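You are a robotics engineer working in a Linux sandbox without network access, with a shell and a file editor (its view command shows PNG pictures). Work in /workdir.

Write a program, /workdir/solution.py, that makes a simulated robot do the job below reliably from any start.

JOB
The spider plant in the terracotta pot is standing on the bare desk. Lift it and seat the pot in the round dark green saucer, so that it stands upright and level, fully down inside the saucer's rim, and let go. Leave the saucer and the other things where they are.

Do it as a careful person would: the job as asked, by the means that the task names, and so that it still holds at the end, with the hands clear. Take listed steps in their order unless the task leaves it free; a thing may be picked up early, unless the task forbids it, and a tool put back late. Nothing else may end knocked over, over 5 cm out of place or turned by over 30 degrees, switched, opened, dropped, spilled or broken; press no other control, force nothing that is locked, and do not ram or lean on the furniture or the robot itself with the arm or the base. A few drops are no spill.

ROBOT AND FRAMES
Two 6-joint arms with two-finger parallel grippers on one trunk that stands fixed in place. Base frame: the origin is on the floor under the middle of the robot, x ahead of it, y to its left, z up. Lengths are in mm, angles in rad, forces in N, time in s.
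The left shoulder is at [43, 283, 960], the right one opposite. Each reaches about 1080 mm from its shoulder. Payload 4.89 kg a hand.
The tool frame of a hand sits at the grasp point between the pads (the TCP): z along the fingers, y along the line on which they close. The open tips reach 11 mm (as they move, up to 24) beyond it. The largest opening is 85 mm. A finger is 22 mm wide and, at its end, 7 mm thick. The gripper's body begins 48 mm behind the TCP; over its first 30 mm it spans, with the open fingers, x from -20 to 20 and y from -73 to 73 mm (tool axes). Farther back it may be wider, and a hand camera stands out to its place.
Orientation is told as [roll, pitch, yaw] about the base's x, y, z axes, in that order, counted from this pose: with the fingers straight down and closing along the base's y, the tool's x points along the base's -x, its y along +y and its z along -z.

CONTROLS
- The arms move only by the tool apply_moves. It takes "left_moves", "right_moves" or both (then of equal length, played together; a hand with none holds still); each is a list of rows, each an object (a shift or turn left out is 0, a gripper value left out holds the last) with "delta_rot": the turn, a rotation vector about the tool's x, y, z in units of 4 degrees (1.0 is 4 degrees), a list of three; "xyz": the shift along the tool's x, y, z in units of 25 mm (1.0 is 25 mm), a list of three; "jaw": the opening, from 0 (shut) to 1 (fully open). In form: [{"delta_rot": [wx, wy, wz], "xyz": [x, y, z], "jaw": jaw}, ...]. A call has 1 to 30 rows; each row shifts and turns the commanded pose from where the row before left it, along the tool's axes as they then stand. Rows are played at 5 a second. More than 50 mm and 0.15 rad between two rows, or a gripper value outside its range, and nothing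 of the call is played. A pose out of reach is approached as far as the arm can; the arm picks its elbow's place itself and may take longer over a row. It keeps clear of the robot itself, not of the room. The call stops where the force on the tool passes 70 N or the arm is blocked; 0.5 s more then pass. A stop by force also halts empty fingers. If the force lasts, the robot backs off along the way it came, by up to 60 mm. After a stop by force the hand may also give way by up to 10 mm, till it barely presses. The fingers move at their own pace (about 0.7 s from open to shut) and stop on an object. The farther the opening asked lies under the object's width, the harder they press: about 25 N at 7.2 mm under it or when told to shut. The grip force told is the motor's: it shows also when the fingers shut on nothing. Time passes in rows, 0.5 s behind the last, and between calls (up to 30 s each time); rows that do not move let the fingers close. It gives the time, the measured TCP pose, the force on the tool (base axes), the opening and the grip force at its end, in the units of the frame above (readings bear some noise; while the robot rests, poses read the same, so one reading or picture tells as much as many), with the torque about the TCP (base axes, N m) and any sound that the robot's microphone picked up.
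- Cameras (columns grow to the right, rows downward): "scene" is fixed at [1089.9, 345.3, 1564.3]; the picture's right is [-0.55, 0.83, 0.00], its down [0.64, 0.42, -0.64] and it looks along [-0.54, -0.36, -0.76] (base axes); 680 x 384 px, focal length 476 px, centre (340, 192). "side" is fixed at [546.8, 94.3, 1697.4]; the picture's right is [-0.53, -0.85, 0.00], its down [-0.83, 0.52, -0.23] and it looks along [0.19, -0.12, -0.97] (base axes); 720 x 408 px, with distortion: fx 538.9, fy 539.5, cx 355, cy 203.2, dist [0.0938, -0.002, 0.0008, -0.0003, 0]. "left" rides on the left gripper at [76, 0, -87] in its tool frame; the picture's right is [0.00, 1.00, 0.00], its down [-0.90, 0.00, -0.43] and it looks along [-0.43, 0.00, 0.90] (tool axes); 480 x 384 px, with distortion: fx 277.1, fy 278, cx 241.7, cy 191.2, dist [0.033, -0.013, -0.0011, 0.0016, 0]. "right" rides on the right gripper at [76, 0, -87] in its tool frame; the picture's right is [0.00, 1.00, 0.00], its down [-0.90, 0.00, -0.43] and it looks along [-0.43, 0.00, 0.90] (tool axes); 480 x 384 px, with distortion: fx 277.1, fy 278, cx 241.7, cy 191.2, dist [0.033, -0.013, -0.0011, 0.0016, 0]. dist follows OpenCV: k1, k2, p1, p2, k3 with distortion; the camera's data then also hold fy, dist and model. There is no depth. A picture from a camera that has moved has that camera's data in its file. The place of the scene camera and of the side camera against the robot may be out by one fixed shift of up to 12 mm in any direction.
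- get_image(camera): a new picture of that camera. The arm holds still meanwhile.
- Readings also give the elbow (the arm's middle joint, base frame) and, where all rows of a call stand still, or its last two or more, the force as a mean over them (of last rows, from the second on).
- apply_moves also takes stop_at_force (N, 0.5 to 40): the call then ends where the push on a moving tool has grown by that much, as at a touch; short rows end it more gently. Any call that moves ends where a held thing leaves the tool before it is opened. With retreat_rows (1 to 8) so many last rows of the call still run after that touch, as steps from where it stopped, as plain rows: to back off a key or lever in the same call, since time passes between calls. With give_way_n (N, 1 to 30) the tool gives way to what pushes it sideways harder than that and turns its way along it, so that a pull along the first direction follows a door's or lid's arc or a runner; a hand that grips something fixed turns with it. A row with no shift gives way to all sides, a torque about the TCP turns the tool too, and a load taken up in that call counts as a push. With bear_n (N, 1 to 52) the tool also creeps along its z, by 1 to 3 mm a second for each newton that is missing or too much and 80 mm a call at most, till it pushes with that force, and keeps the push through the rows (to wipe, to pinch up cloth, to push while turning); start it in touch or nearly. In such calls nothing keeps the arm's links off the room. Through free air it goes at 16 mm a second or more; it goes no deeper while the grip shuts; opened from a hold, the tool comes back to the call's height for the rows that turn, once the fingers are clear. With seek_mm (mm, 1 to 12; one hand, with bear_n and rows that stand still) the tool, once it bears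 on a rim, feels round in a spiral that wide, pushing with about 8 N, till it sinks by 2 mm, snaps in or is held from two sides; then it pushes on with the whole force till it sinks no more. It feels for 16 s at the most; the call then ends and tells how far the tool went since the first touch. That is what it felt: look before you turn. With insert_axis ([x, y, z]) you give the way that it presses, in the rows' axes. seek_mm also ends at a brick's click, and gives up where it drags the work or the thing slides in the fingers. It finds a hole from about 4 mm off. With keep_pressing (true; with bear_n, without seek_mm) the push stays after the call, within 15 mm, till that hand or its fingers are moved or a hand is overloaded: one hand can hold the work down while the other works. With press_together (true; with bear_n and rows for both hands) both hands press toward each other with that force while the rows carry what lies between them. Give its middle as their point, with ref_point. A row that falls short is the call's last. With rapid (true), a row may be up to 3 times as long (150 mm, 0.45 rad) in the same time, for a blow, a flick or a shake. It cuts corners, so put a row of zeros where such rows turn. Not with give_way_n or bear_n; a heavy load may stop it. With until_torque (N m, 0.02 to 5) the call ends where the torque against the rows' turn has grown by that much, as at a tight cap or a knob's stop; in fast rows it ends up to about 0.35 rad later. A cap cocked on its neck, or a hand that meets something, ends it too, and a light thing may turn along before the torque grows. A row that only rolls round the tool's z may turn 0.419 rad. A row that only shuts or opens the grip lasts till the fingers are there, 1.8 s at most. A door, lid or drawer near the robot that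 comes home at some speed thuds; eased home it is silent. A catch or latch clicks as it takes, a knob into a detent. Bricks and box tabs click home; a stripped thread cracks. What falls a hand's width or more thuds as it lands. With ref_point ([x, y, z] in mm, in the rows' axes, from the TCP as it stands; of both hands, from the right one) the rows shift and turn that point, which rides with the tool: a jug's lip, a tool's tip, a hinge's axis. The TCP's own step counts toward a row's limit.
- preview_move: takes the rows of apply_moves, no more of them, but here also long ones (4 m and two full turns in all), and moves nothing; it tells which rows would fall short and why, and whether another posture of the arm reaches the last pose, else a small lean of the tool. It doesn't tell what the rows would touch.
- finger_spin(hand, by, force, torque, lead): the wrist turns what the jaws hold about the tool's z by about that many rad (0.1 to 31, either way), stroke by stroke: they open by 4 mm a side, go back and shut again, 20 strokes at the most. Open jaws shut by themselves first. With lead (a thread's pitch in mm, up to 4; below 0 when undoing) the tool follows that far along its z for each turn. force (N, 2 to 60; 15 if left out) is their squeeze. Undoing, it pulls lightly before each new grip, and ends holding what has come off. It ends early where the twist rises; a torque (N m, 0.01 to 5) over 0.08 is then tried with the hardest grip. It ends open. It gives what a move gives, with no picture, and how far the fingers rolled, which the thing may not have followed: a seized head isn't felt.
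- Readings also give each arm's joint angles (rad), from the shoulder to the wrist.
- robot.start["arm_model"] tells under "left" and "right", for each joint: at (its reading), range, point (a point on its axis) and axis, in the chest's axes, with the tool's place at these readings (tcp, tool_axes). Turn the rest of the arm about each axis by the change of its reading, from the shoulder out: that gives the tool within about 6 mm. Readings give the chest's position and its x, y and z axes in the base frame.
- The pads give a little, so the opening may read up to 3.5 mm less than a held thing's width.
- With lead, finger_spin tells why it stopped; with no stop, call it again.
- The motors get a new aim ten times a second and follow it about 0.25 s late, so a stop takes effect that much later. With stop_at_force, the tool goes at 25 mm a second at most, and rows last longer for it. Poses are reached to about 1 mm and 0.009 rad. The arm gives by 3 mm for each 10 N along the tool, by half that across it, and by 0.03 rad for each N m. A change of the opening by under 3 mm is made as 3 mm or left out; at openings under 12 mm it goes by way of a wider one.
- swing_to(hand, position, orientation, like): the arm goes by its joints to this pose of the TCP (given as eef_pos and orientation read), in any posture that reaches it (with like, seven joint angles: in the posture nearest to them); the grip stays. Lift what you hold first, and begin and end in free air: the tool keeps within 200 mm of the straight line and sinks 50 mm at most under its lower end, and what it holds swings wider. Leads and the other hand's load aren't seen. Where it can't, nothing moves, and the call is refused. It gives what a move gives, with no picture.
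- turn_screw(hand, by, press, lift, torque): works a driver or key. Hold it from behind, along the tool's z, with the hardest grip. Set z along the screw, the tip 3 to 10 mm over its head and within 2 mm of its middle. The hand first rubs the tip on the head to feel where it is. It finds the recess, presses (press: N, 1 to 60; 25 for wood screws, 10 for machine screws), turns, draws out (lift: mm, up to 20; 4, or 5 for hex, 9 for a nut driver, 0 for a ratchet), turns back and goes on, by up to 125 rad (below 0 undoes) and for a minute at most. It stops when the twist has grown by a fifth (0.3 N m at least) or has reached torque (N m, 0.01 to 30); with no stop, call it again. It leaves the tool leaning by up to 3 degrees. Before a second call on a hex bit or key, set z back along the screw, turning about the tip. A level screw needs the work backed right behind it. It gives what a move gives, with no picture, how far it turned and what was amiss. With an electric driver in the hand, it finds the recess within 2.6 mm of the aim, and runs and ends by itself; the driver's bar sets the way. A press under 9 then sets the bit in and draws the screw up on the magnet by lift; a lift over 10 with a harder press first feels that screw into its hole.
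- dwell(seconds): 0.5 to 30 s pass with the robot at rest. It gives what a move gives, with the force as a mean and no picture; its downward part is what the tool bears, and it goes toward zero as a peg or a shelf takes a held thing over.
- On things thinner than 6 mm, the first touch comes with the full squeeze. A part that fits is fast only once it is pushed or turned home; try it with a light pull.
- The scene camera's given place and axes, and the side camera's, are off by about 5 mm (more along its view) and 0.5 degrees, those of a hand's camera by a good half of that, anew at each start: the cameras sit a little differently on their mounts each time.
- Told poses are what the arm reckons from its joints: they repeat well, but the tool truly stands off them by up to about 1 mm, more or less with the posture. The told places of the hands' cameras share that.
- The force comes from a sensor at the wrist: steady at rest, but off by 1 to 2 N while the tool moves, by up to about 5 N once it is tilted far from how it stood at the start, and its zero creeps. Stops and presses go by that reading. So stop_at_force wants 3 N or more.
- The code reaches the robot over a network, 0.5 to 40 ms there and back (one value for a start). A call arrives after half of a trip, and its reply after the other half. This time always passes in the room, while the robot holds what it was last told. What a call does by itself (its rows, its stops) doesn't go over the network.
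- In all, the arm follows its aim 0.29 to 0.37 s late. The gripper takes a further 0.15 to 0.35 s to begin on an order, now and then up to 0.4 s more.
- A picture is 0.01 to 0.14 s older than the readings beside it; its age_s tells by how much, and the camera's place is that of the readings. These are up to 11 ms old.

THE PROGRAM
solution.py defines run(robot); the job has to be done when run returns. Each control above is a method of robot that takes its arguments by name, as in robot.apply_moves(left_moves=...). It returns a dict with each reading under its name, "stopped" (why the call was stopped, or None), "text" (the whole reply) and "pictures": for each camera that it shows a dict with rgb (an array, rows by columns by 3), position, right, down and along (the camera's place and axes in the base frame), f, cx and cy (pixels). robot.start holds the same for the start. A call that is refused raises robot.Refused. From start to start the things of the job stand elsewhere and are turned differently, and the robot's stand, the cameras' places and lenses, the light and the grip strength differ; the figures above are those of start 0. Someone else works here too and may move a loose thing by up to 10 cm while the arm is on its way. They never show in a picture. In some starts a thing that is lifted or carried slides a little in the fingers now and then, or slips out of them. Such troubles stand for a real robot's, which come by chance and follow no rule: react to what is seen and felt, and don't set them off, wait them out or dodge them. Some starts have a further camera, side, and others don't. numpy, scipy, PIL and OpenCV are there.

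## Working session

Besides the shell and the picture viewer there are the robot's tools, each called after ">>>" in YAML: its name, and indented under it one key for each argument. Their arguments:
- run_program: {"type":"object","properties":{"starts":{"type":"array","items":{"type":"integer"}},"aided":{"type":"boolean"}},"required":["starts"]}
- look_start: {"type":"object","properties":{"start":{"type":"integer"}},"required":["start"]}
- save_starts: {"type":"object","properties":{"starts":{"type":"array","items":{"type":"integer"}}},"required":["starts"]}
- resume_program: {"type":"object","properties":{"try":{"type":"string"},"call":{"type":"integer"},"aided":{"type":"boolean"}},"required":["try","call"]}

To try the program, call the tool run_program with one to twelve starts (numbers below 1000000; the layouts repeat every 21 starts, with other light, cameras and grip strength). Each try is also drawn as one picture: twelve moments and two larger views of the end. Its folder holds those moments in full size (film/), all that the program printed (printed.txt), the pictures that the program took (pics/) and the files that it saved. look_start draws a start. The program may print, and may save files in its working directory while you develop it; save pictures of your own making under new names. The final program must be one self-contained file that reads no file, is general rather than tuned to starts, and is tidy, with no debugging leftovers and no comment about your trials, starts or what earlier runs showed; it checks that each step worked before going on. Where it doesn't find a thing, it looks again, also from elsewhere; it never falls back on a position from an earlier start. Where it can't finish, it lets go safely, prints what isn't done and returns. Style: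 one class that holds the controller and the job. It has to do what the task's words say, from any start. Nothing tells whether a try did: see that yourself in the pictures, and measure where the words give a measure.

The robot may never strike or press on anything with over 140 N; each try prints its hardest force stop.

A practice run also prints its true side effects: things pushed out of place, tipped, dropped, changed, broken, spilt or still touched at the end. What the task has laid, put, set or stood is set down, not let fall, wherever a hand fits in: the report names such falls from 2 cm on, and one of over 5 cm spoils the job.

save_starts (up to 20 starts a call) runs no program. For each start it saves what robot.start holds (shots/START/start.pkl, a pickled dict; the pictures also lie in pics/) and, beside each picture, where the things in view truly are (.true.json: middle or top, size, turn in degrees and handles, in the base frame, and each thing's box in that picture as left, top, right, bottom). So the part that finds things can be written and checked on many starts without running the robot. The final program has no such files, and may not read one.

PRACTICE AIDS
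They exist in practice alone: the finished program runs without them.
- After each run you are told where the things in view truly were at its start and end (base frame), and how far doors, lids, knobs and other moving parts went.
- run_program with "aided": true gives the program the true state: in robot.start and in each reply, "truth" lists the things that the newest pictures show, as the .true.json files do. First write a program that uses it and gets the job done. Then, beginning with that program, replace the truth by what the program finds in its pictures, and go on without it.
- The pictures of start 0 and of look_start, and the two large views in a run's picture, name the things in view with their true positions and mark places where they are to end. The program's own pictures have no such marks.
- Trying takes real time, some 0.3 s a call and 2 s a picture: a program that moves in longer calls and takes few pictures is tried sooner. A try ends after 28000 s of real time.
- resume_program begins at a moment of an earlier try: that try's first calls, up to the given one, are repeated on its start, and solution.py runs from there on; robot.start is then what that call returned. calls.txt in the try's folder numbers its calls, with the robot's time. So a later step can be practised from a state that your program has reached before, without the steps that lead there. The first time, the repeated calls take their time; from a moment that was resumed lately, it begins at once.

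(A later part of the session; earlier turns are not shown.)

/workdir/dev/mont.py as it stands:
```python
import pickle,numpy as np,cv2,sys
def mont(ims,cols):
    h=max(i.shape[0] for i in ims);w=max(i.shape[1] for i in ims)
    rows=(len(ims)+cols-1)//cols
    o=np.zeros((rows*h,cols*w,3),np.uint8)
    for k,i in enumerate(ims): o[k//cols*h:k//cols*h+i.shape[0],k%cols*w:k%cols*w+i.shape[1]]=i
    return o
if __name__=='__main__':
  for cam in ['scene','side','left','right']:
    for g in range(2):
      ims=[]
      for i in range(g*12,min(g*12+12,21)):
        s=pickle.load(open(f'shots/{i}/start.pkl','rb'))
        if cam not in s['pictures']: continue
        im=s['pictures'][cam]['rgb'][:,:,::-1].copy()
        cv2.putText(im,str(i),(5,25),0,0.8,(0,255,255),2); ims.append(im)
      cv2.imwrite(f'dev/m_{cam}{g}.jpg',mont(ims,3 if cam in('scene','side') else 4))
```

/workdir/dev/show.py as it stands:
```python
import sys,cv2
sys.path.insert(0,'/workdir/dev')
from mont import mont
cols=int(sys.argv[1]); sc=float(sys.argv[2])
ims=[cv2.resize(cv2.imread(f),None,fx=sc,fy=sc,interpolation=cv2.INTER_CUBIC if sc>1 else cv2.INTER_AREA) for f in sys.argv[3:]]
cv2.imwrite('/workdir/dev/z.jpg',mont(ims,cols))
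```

>>> run_program:
  starts: [13,15]
  aided: true

```text
start 13: the program ran to its end; ended at 276 s after 208 calls; force stops 0; side effects: none; picture: runs/010_start13/film.png
truly, at the start (base frame, mm): spider plant middle [800.0, 271.0, 846.0], turned -16.0 degrees; saucer top [799.0, -309.0, 754.0], turned 88.0 degrees; spider plant leaf seven middle [690.0, 222.0, 958.0], turned to 0.3 degrees (shut -50.0, open 12.0); spider plant leaf one middle [603.0, 115.0, 942.0], turned to 0.1 degrees (shut -50.0, open 12.0); spider plant leaf eight middle [740.0, 200.0, 971.0], turned to 0.4 degrees (shut -50.0, open 12.0); spider plant leaf nine middle [753.0, 200.0, 985.0], turned to 0.3 degrees (shut -50.0, open 12.0); spider plant leaf five middle [629.0, 139.0, 878.0], turned to 0.2 degrees (shut -50.0, open 12.0); spider plant leaf six middle [649.0, 145.0, 881.0], turned to 0.2 degrees (shut -50.0, open 12.0); spider plant leaf ten middle [815.0, 272.0, 1021.0], turned to 0.2 degrees (shut -50.0, open 12.0); spider plant leaf four middle [642.0, 144.0, 876.0], turned to 0.3 degrees (shut -50.0, open 12.0); long dead leaf middle [709.0, 178.0, 853.0], turned -16.0 degrees; spider plant leaf twenty-one middle [779.0, 304.0, 938.0], turned to 0.2 degrees (shut -50.0, open 12.0); spider plant leaf two middle [627.0, 115.0, 883.0], turned to 0.3 degrees (shut -50.0, open 12.0); spider plant leaf eleven middle [822.0, 298.0, 1016.0], turned to 0.2 degrees (shut -50.0, open 12.0); spider plant leaf nineteen middle [797.0, 282.0, 949.0], turned to 0.2 degrees (shut -50.0, open 12.0); spider plant leaf three middle [681.0, 133.0, 887.0], turned to 0.3 degrees (shut -50.0, open 12.0)
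truly, at the end (base frame, mm): spider plant middle [797.0, -314.0, 850.0], turned -15.0 degrees; spider plant leaf nine middle [752.0, -386.0, 989.0], turned to 0.0 degrees (shut -50.0, open 12.0); spider plant leaf eight middle [739.0, -386.0, 976.0], turned to 0.1 degrees (shut -50.0, open 12.0); spider plant leaf one middle [604.0, -474.0, 947.0], turned to -0.2 degrees (shut -50.0, open 12.0); spider plant leaf seven middle [688.0, -366.0, 963.0], turned to -0.0 degrees (shut -50.0, open 12.0); spider plant leaf ten middle [812.0, -313.0, 1025.0], turned to 0.0 degrees (shut -50.0, open 12.0); long dead leaf middle [708.0, -409.0, 858.0], turned -15.0 degrees; spider plant leaf twelve middle [854.0, -366.0, 991.0], turned to -0.1 degrees (shut -50.0, open 12.0); spider plant leaf three middle [680.0, -454.0, 892.0], turned to 0.0 degrees (shut -50.0, open 12.0); spider plant leaf two middle [627.0, -473.0, 888.0], turned to -0.0 degrees (shut -50.0, open 12.0); thin dead leaf middle [798.0, -424.0, 875.0], turned -15.0 degrees; spider plant leaf six middle [649.0, -443.0, 886.0], turned to -0.1 degrees (shut -50.0, open 12.0); spider plant leaf eleven middle [819.0, -286.0, 1021.0], turned to -0.0 degrees (shut -50.0, open 12.0); spider plant leaf five middle [628.0, -450.0, 883.0], turned to -0.1 degrees (shut -50.0, open 12.0); spider plant leaf four middle [641.0, -445.0, 881.0], turned to -0.0 degrees (shut -50.0, open 12.0); spider plant leaf fifteen middle [859.0, -435.0, 934.0], turned to 0.0 degrees (shut -50.0, open 12.0)
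truly, parts that move: spider plant leaf seven turns from -50 (shut) to 12 (open) degrees: 0.3 at the start, -0 to 0.3 on the way, -0 at the end; spider plant leaf one turns from -50 (shut) to 12 (open) degrees: 0.1 at the start, -0.2 to 0.1 on the way, -0.2 at the end; spider plant leaf eight turns from -50 (shut) to 12 (open) degrees: 0.4 at the start, 0.1 to 0.4 on the way, 0.1 at the end; spider plant leaf nine turns from -50 (shut) to 12 (open) degrees: 0.3 at the start, 0 to 0.3 on the way, 0 at the end; spider plant leaf five turns from -50 (shut) to 12 (open) degrees: 0.2 at the start, -0.1 to 0.2 on the way, -0.1 at the end; spider plant leaf six turns from -50 (shut) to 12 (open) degrees: 0.2 at the start, -0.1 to 0.2 on the way, -0.1 at the end; spider plant leaf ten turns from -50 (shut) to 12 (open) degrees: 0.2 at the start, 0 to 0.2 on the way, 0 at the end; spider plant leaf four turns from -50 (shut) to 12 (open) degrees: 0.3 at the start, -0 to 0.3 on the way, -0 at the end
Starting over: the pot does not come over the saucer
Starting over: the saucer is not to be seen
Starting over: the saucer is not to be seen
Starting over: the saucer is not to be seen
Starting over: the saucer is not to be seen
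Starting over: the saucer is not to be seen
Not done: the pot does not sit in the saucer.

start 15: the program ran to its end; ended at 461 s after 242 calls; force stops 0; side effects: none; picture: runs/010_start15/film.png
truly, at the start (base frame, mm): spider plant middle [843.0, 238.0, 846.0], turned -53.0 degrees; saucer top [848.0, -444.0, 754.0], turned -95.0 degrees; plant saucer middle [848.0, -444.0, 760.0], turned -95.0 degrees; spider plant leaf one middle [592.0, 229.0, 942.0], turned to 0.1 degrees (shut -50.0, open 12.0)
truly, at the end (base frame, mm): spider plant middle [863.0, 185.0, 846.0], turned -64.0 degrees; saucer top [848.0, -444.0, 754.0], turned -95.0 degrees; spider plant leaf fourteen middle [893.0, 125.0, 947.0], turned to -0.0 degrees (shut -50.0, open 12.0); spider plant leaf thirteen middle [881.0, 125.0, 969.0], turned to -0.0 degrees (shut -50.0, open 12.0); spider plant leaf fifteen middle [812.0, 59.0, 930.0], turned to 0.0 degrees (shut -50.0, open 12.0); spider plant leaf twenty-one middle [873.0, 223.0, 938.0], turned to -0.1 degrees (shut -50.0, open 12.0); spider plant leaf seven middle [752.0, 234.0, 958.0], turned to -0.0 degrees (shut -50.0, open 12.0); spider plant leaf twelve middle [861.0, 108.0, 987.0], turned to -0.1 degrees (shut -50.0, open 12.0); spider plant leaf twenty middle [890.0, 189.0, 938.0], turned to -0.0 degrees (shut -50.0, open 12.0); spider plant leaf nineteen middle [869.0, 195.0, 950.0], turned to -0.0 degrees (shut -50.0, open 12.0); thin dead leaf middle [781.0, 112.0, 871.0], turned -64.0 degrees; spider plant leaf eighteen middle [765.0, 59.0, 891.0], turned to -0.0 degrees (shut -50.0, open 12.0); long dead leaf middle [733.0, 190.0, 853.0], turned -64.0 degrees; spider plant leaf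 eight middle [770.0, 182.0, 971.0], turned to 0.1 degrees (shut -50.0, open 12.0); spider plant leaf sixteen middle [754.0, 82.0, 886.0], turned to 0.0 degrees (shut -50.0, open 12.0); spider plant leaf seventeen middle [744.0, 68.0, 881.0], turned to -0.0 degrees (shut -50.0, open 12.0)
truly, parts that move: spider plant leaf one turns from -50 (shut) to 12 (open) degrees: 0.1 at the start, -0.2 to 0.1 on the way, -0.1 at the end; spider plant leaf seven turns from -50 (shut) to 12 (open) degrees: 0.2 at the start, -0.1 to 0.2 on the way, -0 at the end; spider plant leaf two turns from -50 (shut) to 12 (open) degrees: 0.3 at the start, 0 to 0.3 on the way, 0 at the end; spider plant leaf five turns from -50 (shut) to 12 (open) degrees: 0.2 at the start, -0.1 to 0.2 on the way, -0.1 at the end; spider plant leaf four turns from -50 (shut) to 12 (open) degrees: 0.3 at the start, 0 to 0.3 on the way, -0 at the end; spider plant leaf six turns from -50 (shut) to 12 (open) degrees: 0.2 at the start, -0.1 to 0.2 on the way, -0.1 at the end; spider plant leaf eight turns from -50 (shut) to 12 (open) degrees: 0.4 at the start, 0 to 0.4 on the way, 0.1 at the end; spider plant leaf nine turns from -50 (shut) to 12 (open) degrees: 0.2 at the start, 0 to 0.2 on the way, -0 at the end
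Starting over: a hand met something
Starting over: a hand met something
Starting over: a hand met something
Starting over: a hand met something
Starting over: the arms were stopped: stopped in row 5 (left hand): the held thing left the tool; the commanded pose is now the measured one
Starting over: a hand met something
Not done: the pot does not sit in the saucer.
```

```bash
cd /workdir; head -62 runs/010_start13/log.txt | tail -n +6| cut -c1-170; echo; head -70 runs/010_start15/log.txt | tail -n +6 | cut -c1-170
```

```text
20 locate pot 1 [800.3 269.7 750. ] 1.11 true [800.0, 271.0, 846.0] (750.0, 0, 74.0)
20 turn 75.0 0.52
20 plan 7.3 sw0 | az75 [25, 15, 85, 0, 75] cl43 | az255 [25, 0, 0, -90, 75] cl20
32 locate pot 2 [796.1 265.1 750. ] 1.43 true [800.0, 271.0, 846.0] (750.0, 0, 74.0)
46 locate pot 2 [801.8 269.4 750. ] 0.74 true [800.0, 271.0, 846.0] (750.0, 0, 74.0)
49 locate pot 2 [803.1 270.7 750. ] 0.65 true [800.0, 271.0, 846.0] (750.0, 0, 74.0)
52 nudge push [-0.1  0.1] load -0.0 F [[1.0, -0.0, 0.0], [0.0, -0.0, 0.0]] T [0.2, 0.4] w [85.2, 0.0]
53 nudge push [-0.   0.4] load 0.3 F [[0.0, -0.0, -0.0], [-0.0, -0.0, -0.0]] T [0.3, 0.5] w [85.2, 0.0]
54 nudge push [0.1 0. ] load -0.5 F [[1.0, -0.0, 0.0], [0.0, 0.0, 0.0]] T [0.3, 0.5] w [85.2, 0.0]
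54 nudge push [-0.1 -0.4] load -0.0 F [[1.0, -0.0, 0.0], [-0.0, 0.0, -0.0]] T [0.3, 0.5] w [85.2, 0.0]
55 nudge push [-0.2 -0.2] load 0.3 F [[0.0, -0.0, 0.0], [0.0, 0.0, -1.0]] T [0.3, 0.4] w [85.2, 0.0]
56 nudge push [0.8 0.1] load 0.3 F [[1.0, 1.0, 0.0], [-0.0, 0.0, -1.0]] T [0.2, 0.5] w [85.2, 0.0]
57 nudge push [3.4 4. ] load -0.2 F [[2.0, 3.0, 0.0], [-2.0, -4.0, 0.0]] T [0.2, 0.5] w [85.2, 0.0]
58 nudge push [10.3 14.7] load 0.7 F [[1.0, 10.0, 0.0], [-7.0, -13.0, -1.0]] T [0.2, 0.4] w [86.0, 0.0]
58 nudge push [19.4 25.4] load 3.2 F [[3.0, 19.0, -3.0], [-10.0, -24.0, -1.0]] T [0.2, 0.3] w [86.0, 0.0]
59 nudge push [28.8 33.1] load 5.5 F [[9.0, 27.0, -5.0], [-11.0, -31.0, -1.0]] T [0.3, 0.3] w [86.0, 0.0]
60 nudge push [33.4 36.9] load 6.2 F [[10.0, 32.0, -6.0], [-13.0, -35.0, -1.0]] T [0.3, 0.3] w [86.0, 0.0]
60 locate pot 2 [803.6 272.7 750. ] 0.68 true [801.0, 271.0, 846.0] (750.0, 0, 75.0)
61 bear [804.3 272.5 759.2] t75 d [-1.4  0.6  2.3] push [35.6 35.6] load 26.2 F [[10.0, 34.0, -16.0], [-10.0, -34.0, -11.0]] T [0.4, 0.6] w [86.0, 0.0]
62 bear [804.3 272.7 783.6] t75 d [-0.6  0.1 -0.1] push [36.4 35.5] load 26.8 F [[10.0, 35.0, -16.0], [-9.0, -34.0, -10.0]] T [0.3, 0.6] w [86.0, 0.0]
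63 bear [804.6 272.9 784.2] t75 d [-0.7  0.4  0. ] push [36.4 35.7] load 26.1 F [[10.0, 35.0, -16.0], [-10.0, -34.0, -10.0]] T [0.3, 0.6] w [86.0, 0.0]
65 bear [803.6 217.4 784.6] t75 d [ 0.   0.3 -0.8] push [36.4 35. ] load 26.2 F [[10.0, 35.0, -16.0], [-10.0, -34.0, -10.0]] T [0.3, 0.7] w [86.0, 0.0]
66 bear [802.7 161.7 784.5] t75 d [0.6 0.1 0.2] push [35.4 34.9] load 26.1 F [[9.0, 34.0, -16.0], [-9.0, -34.0, -10.0]] T [0.3, 0.6] w [86.0, 0.0]
68 bear [802.  105.9 783.8] t75 d [ 1.1 -0.1 -2.3] push [36. 35.] load 26.0 F [[10.0, 35.0, -16.0], [-9.0, -34.0, -10.0]] T [0.3, 0.6] w [86.0, 0.0]
70 bear [800.5  51.5 783.8] t75 d [ 1.3 -0.4 -0.5] push [34.7 34.6] load 25.1 F [[9.0, 34.0, -15.0], [-9.0, -34.0, -10.0]] T [0.4, 0.6] w [86.0, 0.0]
71 bear [800.8  -4.2 783.5] t75 d [ 1.5 -0.4 -1.4] push [35.4 34.2] load 26.2 F [[9.0, 34.0, -16.0], [-9.0, -33.0, -10.0]] T [0.2, 0.7] w [86.0, 0.0]
73 bear [800.  -59.4 783.6] t75 d [ 1.8 -0.3 -1. ] push [35.8 34.8] load 25.1 F [[9.0, 35.0, -16.0], [-9.0, -34.0, -9.0]] T [0.4, 0.7] w [86.0, 0.0]
74 bear [ 799.1 -114.7  784.1] t75 d [ 1.3  0.  -0.8] push [36.4 35.2] load 26.0 F [[8.0, 35.0, -16.0], [-8.0, -34.0, -10.0]] T [0.4, 0.6] w [86.0, 0.0]
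75 bear [ 799.5 -115.1  784.2] t75 d [ 1.1  0.1 -0.5] push [36.7 35.8] load 26.4 F [[9.0, 36.0, -17.0], [-9.0, -35.0, -10.0]] T [0.2, 0.7] w [86.0, 0.0]
75 locate pot 2 [ 790.5 -107.6  790.2] 0.79 true [797.0, -117.0, 879.0] (783.0, 0, 75.0)
75 locate saucer 2 [ 791.1 -313.9  750. ] 0.3 true [799.0, -309.0, 754.0] 
76 bear [ 790.5 -107.6  784.1] t75 d [ 0.  -0.   0.1] push [36.4 35.9] load 26.1 F [[9.0, 35.0, -16.0], [-9.0, -35.0, -10.0]] T [0.3, 0.7] w [86.0, 0.0]
77 bear [ 790.5 -107.6  784.1] t75 d [0.  0.1 0.1] push [36.5 35.8] load 26.2 F [[9.0, 35.0, -16.0], [-9.0, -35.0, -10.0]] T [0.3, 0.7] w [86.0, 0.0]
79 bear [ 790.4 -158.6  783.4] t75 d [ 0.5 -0.2 -1.1] push [35.  34.5] load 26.2 F [[8.0, 34.0, -17.0], [-8.0, -34.0, -9.0]] T [0.3, 0.7] w [86.0, 0.0]
80 bear [ 790.6 -210.7  784. ] t75 d [ 1.3 -0.5 -1.6] push [36.6 35.6] load 26.5 F [[8.0, 36.0, -17.0], [-8.0, -35.0, -10.0]] T [0.4, 0.6] w [86.0, 0.0]
82 bear [ 791.1 -262.9  783.8] t75 d [ 1.4 -0.9 -1.6] push [35.9 35.1] load 25.8 F [[8.0, 35.0, -16.0], [-8.0, -34.0, -9.0]] T [0.5, 0.6] w [86.0, 0.0]
84 bear [ 791.1 -314.4  784.1] t75 d [ 1.7 -0.6  0. ] push [35.7 34.8] load 25.0 F [[8.0, 35.0, -16.0], [-8.0, -34.0, -9.0]] T [0.5, 0.7] w [86.0, 0.0]
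84 bear [ 791.  -313.9  783.8] t75 d [ 1.4 -0.5  0.2] push [35.4 33.4] load 25.9 F [[8.0, 34.0, -16.0], [-8.0, -32.0, -10.0]] T [0.4, 0.7] w [86.0, 0.0]
84 locate pot 2 [ 793.7 -316.2  788.8] 0.77 true [797.0, -323.0, 879.0] (783.0, 0, 74.0)
84 locate saucer 2 [ 796.8 -307.6  750. ] 0.63 true [799.0, -309.0, 754.0] 
86 bear [ 794.  -316.1  784.1] t75 d [ 0.1 -0.3 -0.2] push [35.5 34.6] load 25.4 F [[8.0, 34.0, -16.0], [-8.0, -34.0, -9.0]] T [0.5, 0.6] w [86.0, 0.0]
86 bear [ 793.8 -316.4  784.1] t75 d [-0.1 -0.2 -0.3] push [36.3 35.6] load 25.5 F [[9.0, 35.0, -16.0], [-8.0, -35.0, -9.0]] T [0.4, 0.7] w [86.0, 0.0]
87 bear [ 796.6 -307.   783.8] t75 d [-0.8  0.  -0.2] push [35.6 35.7] load 25.5 F [[8.0, 35.0, -16.0], [-8.0, -35.0, -9.0]] T [0.5, 0.7] w [86.0, 0.0]
88 bear [ 796.9 -307.4  784. ] t75 d [-0.1 -0.3 -0. ] push [36.7 36.7] load 25.2 F [[8.0, 36.0, -16.0], [-8.0, -36.0, -9.0]] T [0.5, 0.7] w [86.0, 0.0]
88 locate pot 2 [ 797.6 -308.1  788.5] 0.8 true [801.0, -314.0, 879.0] (783.0, 0, 74.0)
88 locate saucer 2 [ 794.1 -315.9  750. ] 0.64 true [799.0, -309.0, 754.0] 
89 bear [ 797.6 -308.2  784. ] t75 d [ 0. -0.  0.] push [36.9 36.7] load 25.5 F [[8.0, 36.0, -16.0], [-8.0, -36.0, -9.0]] T [0.5, 0.7] w [86.0, 0.0]
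90 bear [ 797.5 -308.   783.7] t75 d [-0.2 -0.1 -0.5] push [36.  36.1] load 25.1 F [[8.0, 35.0, -16.0], [-8.0, -35.0, -9.0]] T [0.5, 0.7] w [86.0, 0.0]
91 bear [ 794.1 -316.2  784.6] t75 d [0.4 0.3 0.1] push [36.3 35.3] load 25.5 F [[9.0, 35.0, -16.0], [-8.0, -34.0, -9.0]] T [0.5, 0.7] w [86.0, 0.0]
92 bear [ 794.  -316.2  784. ] t75 d [-0.2  0.5  1. ] push [35.3 34.5] load 25.5 F [[8.0, 34.0, -16.0], [-8.0, -34.0, -9.0]] T [0.5, 0.7] w [86.0, 0.0]
92 locate pot 2 [ 795.6 -317.8  787.3] 0.84 true [797.0, -322.0, 879.0] (783.0, 0, 74.0)
92 locate saucer 2 [ 797.  -308.9  750. ] 0.7 true [799.0, -309.0, 754.0] 
93 bear [ 795.6 -317.8  784.1] t75 d [-0.1  0.   0.1] push [35.3 34.8] load 25.7 F [[8.0, 34.0, -16.0], [-8.0, -34.0, -10.0]] T [0.5, 0.6] w [86.0, 0.0]
94 bear [ 796.2 -317.8  783.8] t75 d [ 0.6 -0.4 -1.3] push [36.2 36.3] load 25.5 F [[8.0, 35.0, -16.0], [-8.0, -35.0, -9.0]] T [0.5, 0.7] w [86.0, 0.0]
94 bear [ 796.4 -308.5  783.3] t75 d [ 0.2 -0.4  0.4] push [37.2 37.8] load 26.3 F [[9.0, 36.0, -17.0], [-8.0, -37.0, -10.0]] T [0.5, 0.5] w [86.0, 0.0]
95 bear [ 797.2 -308.7  784. ] t75 d [-0.5 -0.1  0.4] push [35.2 35.3] load 25.9 F [[8.0, 34.0, -16.0], [-8.0, -34.0, -10.0]] T [0.5, 0.6] w [86.0, 0.0]
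95 locate pot 2 [ 797.5 -308.9  787.6] 0.86 true [799.0, -313.0, 880.0] (783.0, 0, 74.0)

20 locate pot 1 [842. 238. 750.] 1.18 true [843.0, 238.0, 846.0] (750.0, 0, 37.0)
20 turn 38.0 0.45
20 plan 12.9 sw-15 | az125 [25, 15, 45, 0, 75] cl65 | az304 [35, -45, 45, 0, 75] cl23
34 locate pot 2 [842. 237. 750.] 1.95 true [843.0, 238.0, 846.0] (750.0, 0, 37.0)
46 locate pot 2 [846. 239. 750.] 1.09 true [843.0, 238.0, 846.0] (750.0, 0, 37.0)
50 locate pot 2 [845.3 238.3 750. ] 1.02 true [843.0, 238.0, 846.0] (750.0, 0, 37.0)
53 nudge push [0.8 0.6] load 0.3 F [[-1.0, 0.0, 0.0], [0.0, -1.0, -0.0]] T [0.2, 0.2] w [45.1, 45.1]
54 nudge push [0.8 0.3] load -0.1 F [[-1.0, 0.0, 0.0], [-0.0, -0.0, 0.0]] T [0.2, 0.2] w [45.1, 45.1]
54 nudge push [0.7 1.1] load -0.2 F [[-1.0, 0.0, 1.0], [1.0, -1.0, -0.0]] T [0.2, 0.2] w [45.1, 45.1]
55 nudge push [0.6 0.6] load -0.6 F [[-0.0, 0.0, 0.0], [0.0, -0.0, 0.0]] T [0.2, 0.1] w [45.1, 45.1]
56 nudge push [0.9 0. ] load -0.0 F [[-0.0, 1.0, 0.0], [0.0, 0.0, -0.0]] T [0.1, 0.1] w [45.1, 45.1]
57 nudge push [1.4 0.4] load -0.6 F [[-1.0, 1.0, -0.0], [-0.0, -1.0, 1.0]] T [0.2, 0.1] w [45.1, 45.1]
58 nudge push [7.  0.6] load 0.6 F [[-4.0, 6.0, -1.0], [0.0, -1.0, 0.0]] T [0.1, 0.1] w [45.5, 45.1]
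59 nudge push [6.6 2.5] load 0.4 F [[-4.0, 5.0, -1.0], [1.0, -2.0, 0.0]] T [0.1, 0.1] w [45.5, 45.1]
59 nudge push [6.8 6.7] load 0.5 F [[-4.0, 5.0, -1.0], [3.0, -6.0, 0.0]] T [0.1, 0.1] w [45.5, 45.1]
60 nudge push [16.4 12.6] load 1.3 F [[-13.0, 11.0, 0.0], [5.0, -12.0, -2.0]] T [0.3, 0.2] w [46.5, 45.5]
62 nudge push [27.4 20.8] load 2.5 F [[-18.0, 20.0, 0.0], [11.0, -18.0, -3.0]] T [0.4, 0.2] w [44.4, 45.8]
64 nudge push [ 3.7 -0. ] load -1.0 F [[-3.0, 2.0, 1.0], [0.0, 0.0, -0.0]] T [0.2, 0.1] w [42.7, 44.8]
64 TROUBLE a hand met something
66 TRAVEL FAILED {'left': (array([ 774.,  337., 1140.]), array([773.4, 336.9, 886. ])), 'right': (array([ 879.,  119., 1140.]), array([904.9, 134.2, 885.2]))} stopped in 
left_eef_pos: [773.4, 336.9, 886.0]
left_orientation: [-0.665, 0.998, 1.697]
left_ft_force: [-3.2, 1.3, 1.7]
left_ft_torque: [-0.02, -0.07, 0.22]
left_width: 45.5
left_gripper_force: 0.8
left_joint angles: [-0.351, 0.757, 0.0, 1.932, 3.506, 0.672, 2.131]
left_elbow: [337.0, 514.0, 1268.8]
right_eef_pos: [904.9, 134.2, 885.2]
right_orientation: [0.803, 0.567, -0.684]
right_ft_force: [-0.2, -3.3, 2.1]
right_ft_torque: [0.04, 0.05, -0.06]
right_width: 45.5
right_gripper_force: 0.0
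right_joint angles: [0.271, 1.297, 0.0, 0.534, 2.398, 0.766, 1.447]
right_elbow: [452.0, -303.9, 1074.9]

80 locate saucer 1 [ 848. -452.  750.] 0.97 true [848.0, -444.0, 754.0] 
80 locate saucer 1 [ 835.3 -448.3  750. ] 0.68 true [848.0, -444.0, 754.0] 
91 locate saucer 1 [ 845.  -444.5  750. ] 1.0 true [848.0, -444.0, 760.0] 
91 locate pot 1 [843.1 237.4 750. ] 0.51 true [847.0, 238.0, 846.0] (750.0, 0, 36.0)
91 locate pot 1 [838. 233. 750.] 0.92 true [847.0, 238.0, 846.0] (750.0, 0, 36.0)
99 locate pot 1 [846. 237. 750.] 1.16 true [847.0, 238.0, 846.0] (750.0, 0, 36.0)
99 turn 37.0 0.45
99 plan 13.0 sw-15 | az124 [25, 15, 45, 0, 75] cl65 | az303 [35, -45, 45, 0, 75] cl23
112 locate pot 2 [846. 236. 750.] 1.94 true [847.0, 238.0, 846.0] (750.0, 0, 36.0)
125 locate pot 2 [849.8 238.4 750. ] 1.09 true [847.0, 238.0, 846.0] (750.0, 0, 36.0)
129 locate pot 2 [849.8 238.4 750. ] 0.97 true [847.0, 238.0, 846.0] (750.0, 0, 36.0)
132 nudge push [-0.1 -0.1] load 1.2 F [[0.0, -0.0, -1.0], [0.0, 0.0, -0.0]] T [0.2, 0.2] w [45.1, 45.1]
133 nudge push [-0.1  0. ] load 0.9 F [[0.0, 0.0, 0.0], [0.0, 0.0, -1.0]] T [0.1, 0.2] w [45.1, 45.1]
133 nudge push [-0.1  0.3] load 0.7 F [[0.0, -0.0, 0.0], [0.0, -0.0, -1.0]] T [0.2, 0.2] w [45.1, 45.1]
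134 nudge push [-0.1 -0.1] load -0.1 F [[0.0, 0.0, 0.0], [0.0, 0.0, -0.0]] T [0.1, 0.1] w [45.1, 45.1]
135 nudge push [0.3 0.1] load 1.4 F [[0.0, 0.0, -0.0], [0.0, 0.0, -1.0]] T [0.1, 0.2] w [45.1, 45.1]
136 nudge push [ 0.7 -0.1] load 1.5 F [[-0.0, 1.0, -0.0], [0.0, 0.0, -1.0]] T [0.2, 0.2] w [45.1, 45.1]
137 nudge push [ 5.5 -0.2] load 1.2 F [[-3.0, 5.0, -0.0], [0.0, 0.0, -1.0]] T [0.0, 0.2] w [45.5, 45.1]
138 nudge push [5.7 3.2] load 1.0 F [[-4.0, 4.0, -1.0], [2.0, -2.0, -0.0]] T [0.0, 0.1] w [45.5, 45.1]
138 nudge push [15.1  9.6] load 3.1 F [[-11.0, 11.0, -1.0], [4.0, -8.0, -2.0]] T [0.3, 0.1] w [46.5, 45.5]
140 nudge push [16.5 15.4] load -0.4 F [[-8.0, 14.0, 0.0], [8.0, -13.0, 0.0]] T [0.6, 0.5] w [46.9, 45.8]
142 nudge push [0.5 1.3] load -0.3 F [[-0.0, 0.0, 0.0], [-0.0, -2.0, 0.0]] T [0.2, 0.0] w [43.8, 42.0]
142 TROUBLE a hand met something
143 TRAVEL FAILED {'left': (array([ 782.,  338., 1140.]), array([781.7, 338. , 882.4])), 'right': (array([ 879.,  116., 1140.]), array([908.3, 133.5, 884.1]))} stopped in
left_eef_pos: [781.7, 338.0, 882.4]
left_orientation: [-0.642, 0.991, 1.712]
left_ft_force: [-1.1, -1.5, 0.6]
left_ft_torque: [0.06, 0.0, 0.2]
```

```bash
cd /workdir; grep -n -i "stop" runs/010_start15/calls.txt | cut -c1-260 | head -12; sed -n 38,46p runs/010_start15/calls.txt | cut -c1-250; grep -E "^[0-9]+ (bear|nudge|TROU)" runs/010_start15/log.txt | awk '$1>255 && $1<385' | cut -c1-170 | grep -v "push \[[ -]*0\.[0-9]* " | tail -22
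```

```text
38 65.5 s apply_moves
39 67.7 s apply_moves
40 78.1 s apply_moves
41 80.3 s apply_moves
42 80.4 s get_image
43 80.4 s get_image
44 86.8 s apply_moves
45 90.8 s apply_moves
46 90.8 s get_image
290 nudge push [3.1 0.2] load -1.2 F [[-2.0, 3.0, 1.0], [1.0, 0.0, 0.0]] T [0.1, 0.1] w [41.3, 44.8]
290 TROUBLE a hand met something
360 nudge push [4.  0.6] load -1.1 F [[-3.0, 3.0, 0.0], [1.0, -0.0, 1.0]] T [0.1, 0.2] w [45.5, 44.8]
361 nudge push [3.9 0.5] load -0.1 F [[-3.0, 3.0, -0.0], [0.0, -0.0, 0.0]] T [0.1, 0.1] w [45.5, 44.8]
362 nudge push [4.3 3. ] load 0.2 F [[-3.0, 3.0, -0.0], [1.0, -3.0, 0.0]] T [0.1, 0.1] w [45.5, 44.8]
363 nudge push [4.2 6.2] load -0.3 F [[-3.0, 3.0, 0.0], [2.0, -6.0, 0.0]] T [0.1, 0.1] w [45.5, 44.8]
364 nudge push [13.6 13.7] load 2.6 F [[-10.0, 10.0, -1.0], [4.0, -13.0, -1.0]] T [0.3, 0.3] w [45.8, 45.1]
365 nudge push [22.5 19.8] load 8.1 F [[-12.0, 19.0, -7.0], [6.0, -19.0, -2.0]] T [0.4, 0.1] w [37.1, 45.5]
367 nudge push [28.8 27.2] load 5.3 F [[-15.0, 25.0, -3.0], [10.0, -26.0, -2.0]] T [0.2, 0.3] w [44.4, 45.8]
368 nudge push [34.4 31.6] load 4.6 F [[-18.0, 30.0, -2.0], [12.0, -29.0, -2.0]] T [0.2, 0.4] w [44.8, 45.8]
368 nudge push [34.9 33.1] load 5.1 F [[-18.0, 30.0, -3.0], [14.0, -30.0, -2.0]] T [0.3, 0.4] w [44.8, 45.8]
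370 bear [870.4 238.9 758.8] t33 d [-0.5 -0.5  5.1] push [35.7 35. ] load 27.3 F [[-18.0, 31.0, -14.0], [18.0, -30.0, -13.0]] T [0.3, 0.8] w [44.8, 45.1]
371 bear [871.  238.6 784.5] t33 d [-0.1  0.   1.2] push [35.4 36. ] load 26.9 F [[-17.0, 31.0, -13.0], [18.0, -31.0, -14.0]] T [0.4, 0.6] w [44.8, 45.5]
372 bear [870.6 239.2 784.3] t33 d [-0.1  0.1  0.1] push [35.1 35.1] load 26.6 F [[-16.0, 31.0, -13.0], [17.0, -31.0, -13.0]] T [0.3, 0.6] w [44.8, 45.5]
374 TROUBLE the arms were stopped: stopped in row 5 (left hand): the held thing left the tool; the commanded pose is now the measured one
374 bear [868.1 184.9 777.6] t33 d [-1.8  7.6  3.6] push [15.3  8.7] load 26.6 F [[-11.0, 12.0, -12.0], [13.0, -3.0, -15.0]] T [1.3, 1.7] w [42.7, 45.1]
376 bear [867.3 184.1 778.2] t33 d [-2.1  7.  -0.2] push [17.3 16.6] load 12.7 F [[-11.0, 14.0, -5.0], [6.0, -16.0, -8.0]] T [0.3, 0.3] w [44.4, 45.1]
376 bear [867.6 183.8 778.2] t33 d [-1.7  6.9  0.1] push [23.4 23.2] load 8.9 F [[-13.0, 20.0, -4.0], [8.0, -22.0, -5.0]] T [0.3, 0.3] w [45.1, 45.5]
377 bear [868.1 183.4 778.2] t33 d [-1.9  6.3  0.3] push [28.3 29.3] load 6.1 F [[-15.0, 24.0, -2.0], [9.0, -28.0, -4.0]] T [0.3, 0.4] w [45.5, 45.5]
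378 bear [868.  183.3 778. ] t33 d [-2.2  5.9  0.1] push [31.9 32.9] load 3.8 F [[-17.0, 27.0, -0.0], [10.0, -32.0, -3.0]] T [0.4, 0.4] w [45.8, 45.8]
380 bear [867.7 183.4 777.6] t33 d [-4.7  6.7  1.5] push [38.8 36.2] load -3.4 F [[-23.0, 32.0, 3.0], [13.0, -34.0, 0.0]] T [0.2, 0.3] w [38.8, 47.2]
382 nudge push [4.6 3.3] load 6.5 F [[-6.0, 2.0, -4.0], [0.0, -4.0, -2.0]] T [0.3, 0.1] w [45.5, 45.5]
```

```bash
cd /workdir; A=runs/010_start13/pics; L=($(ls $A/*_left.png $A/*_right.png | sort)); python3 dev/show.py 4 1 ${L[@]:6:2} ${L[@]:10:6}
```

```text
(no output)
```

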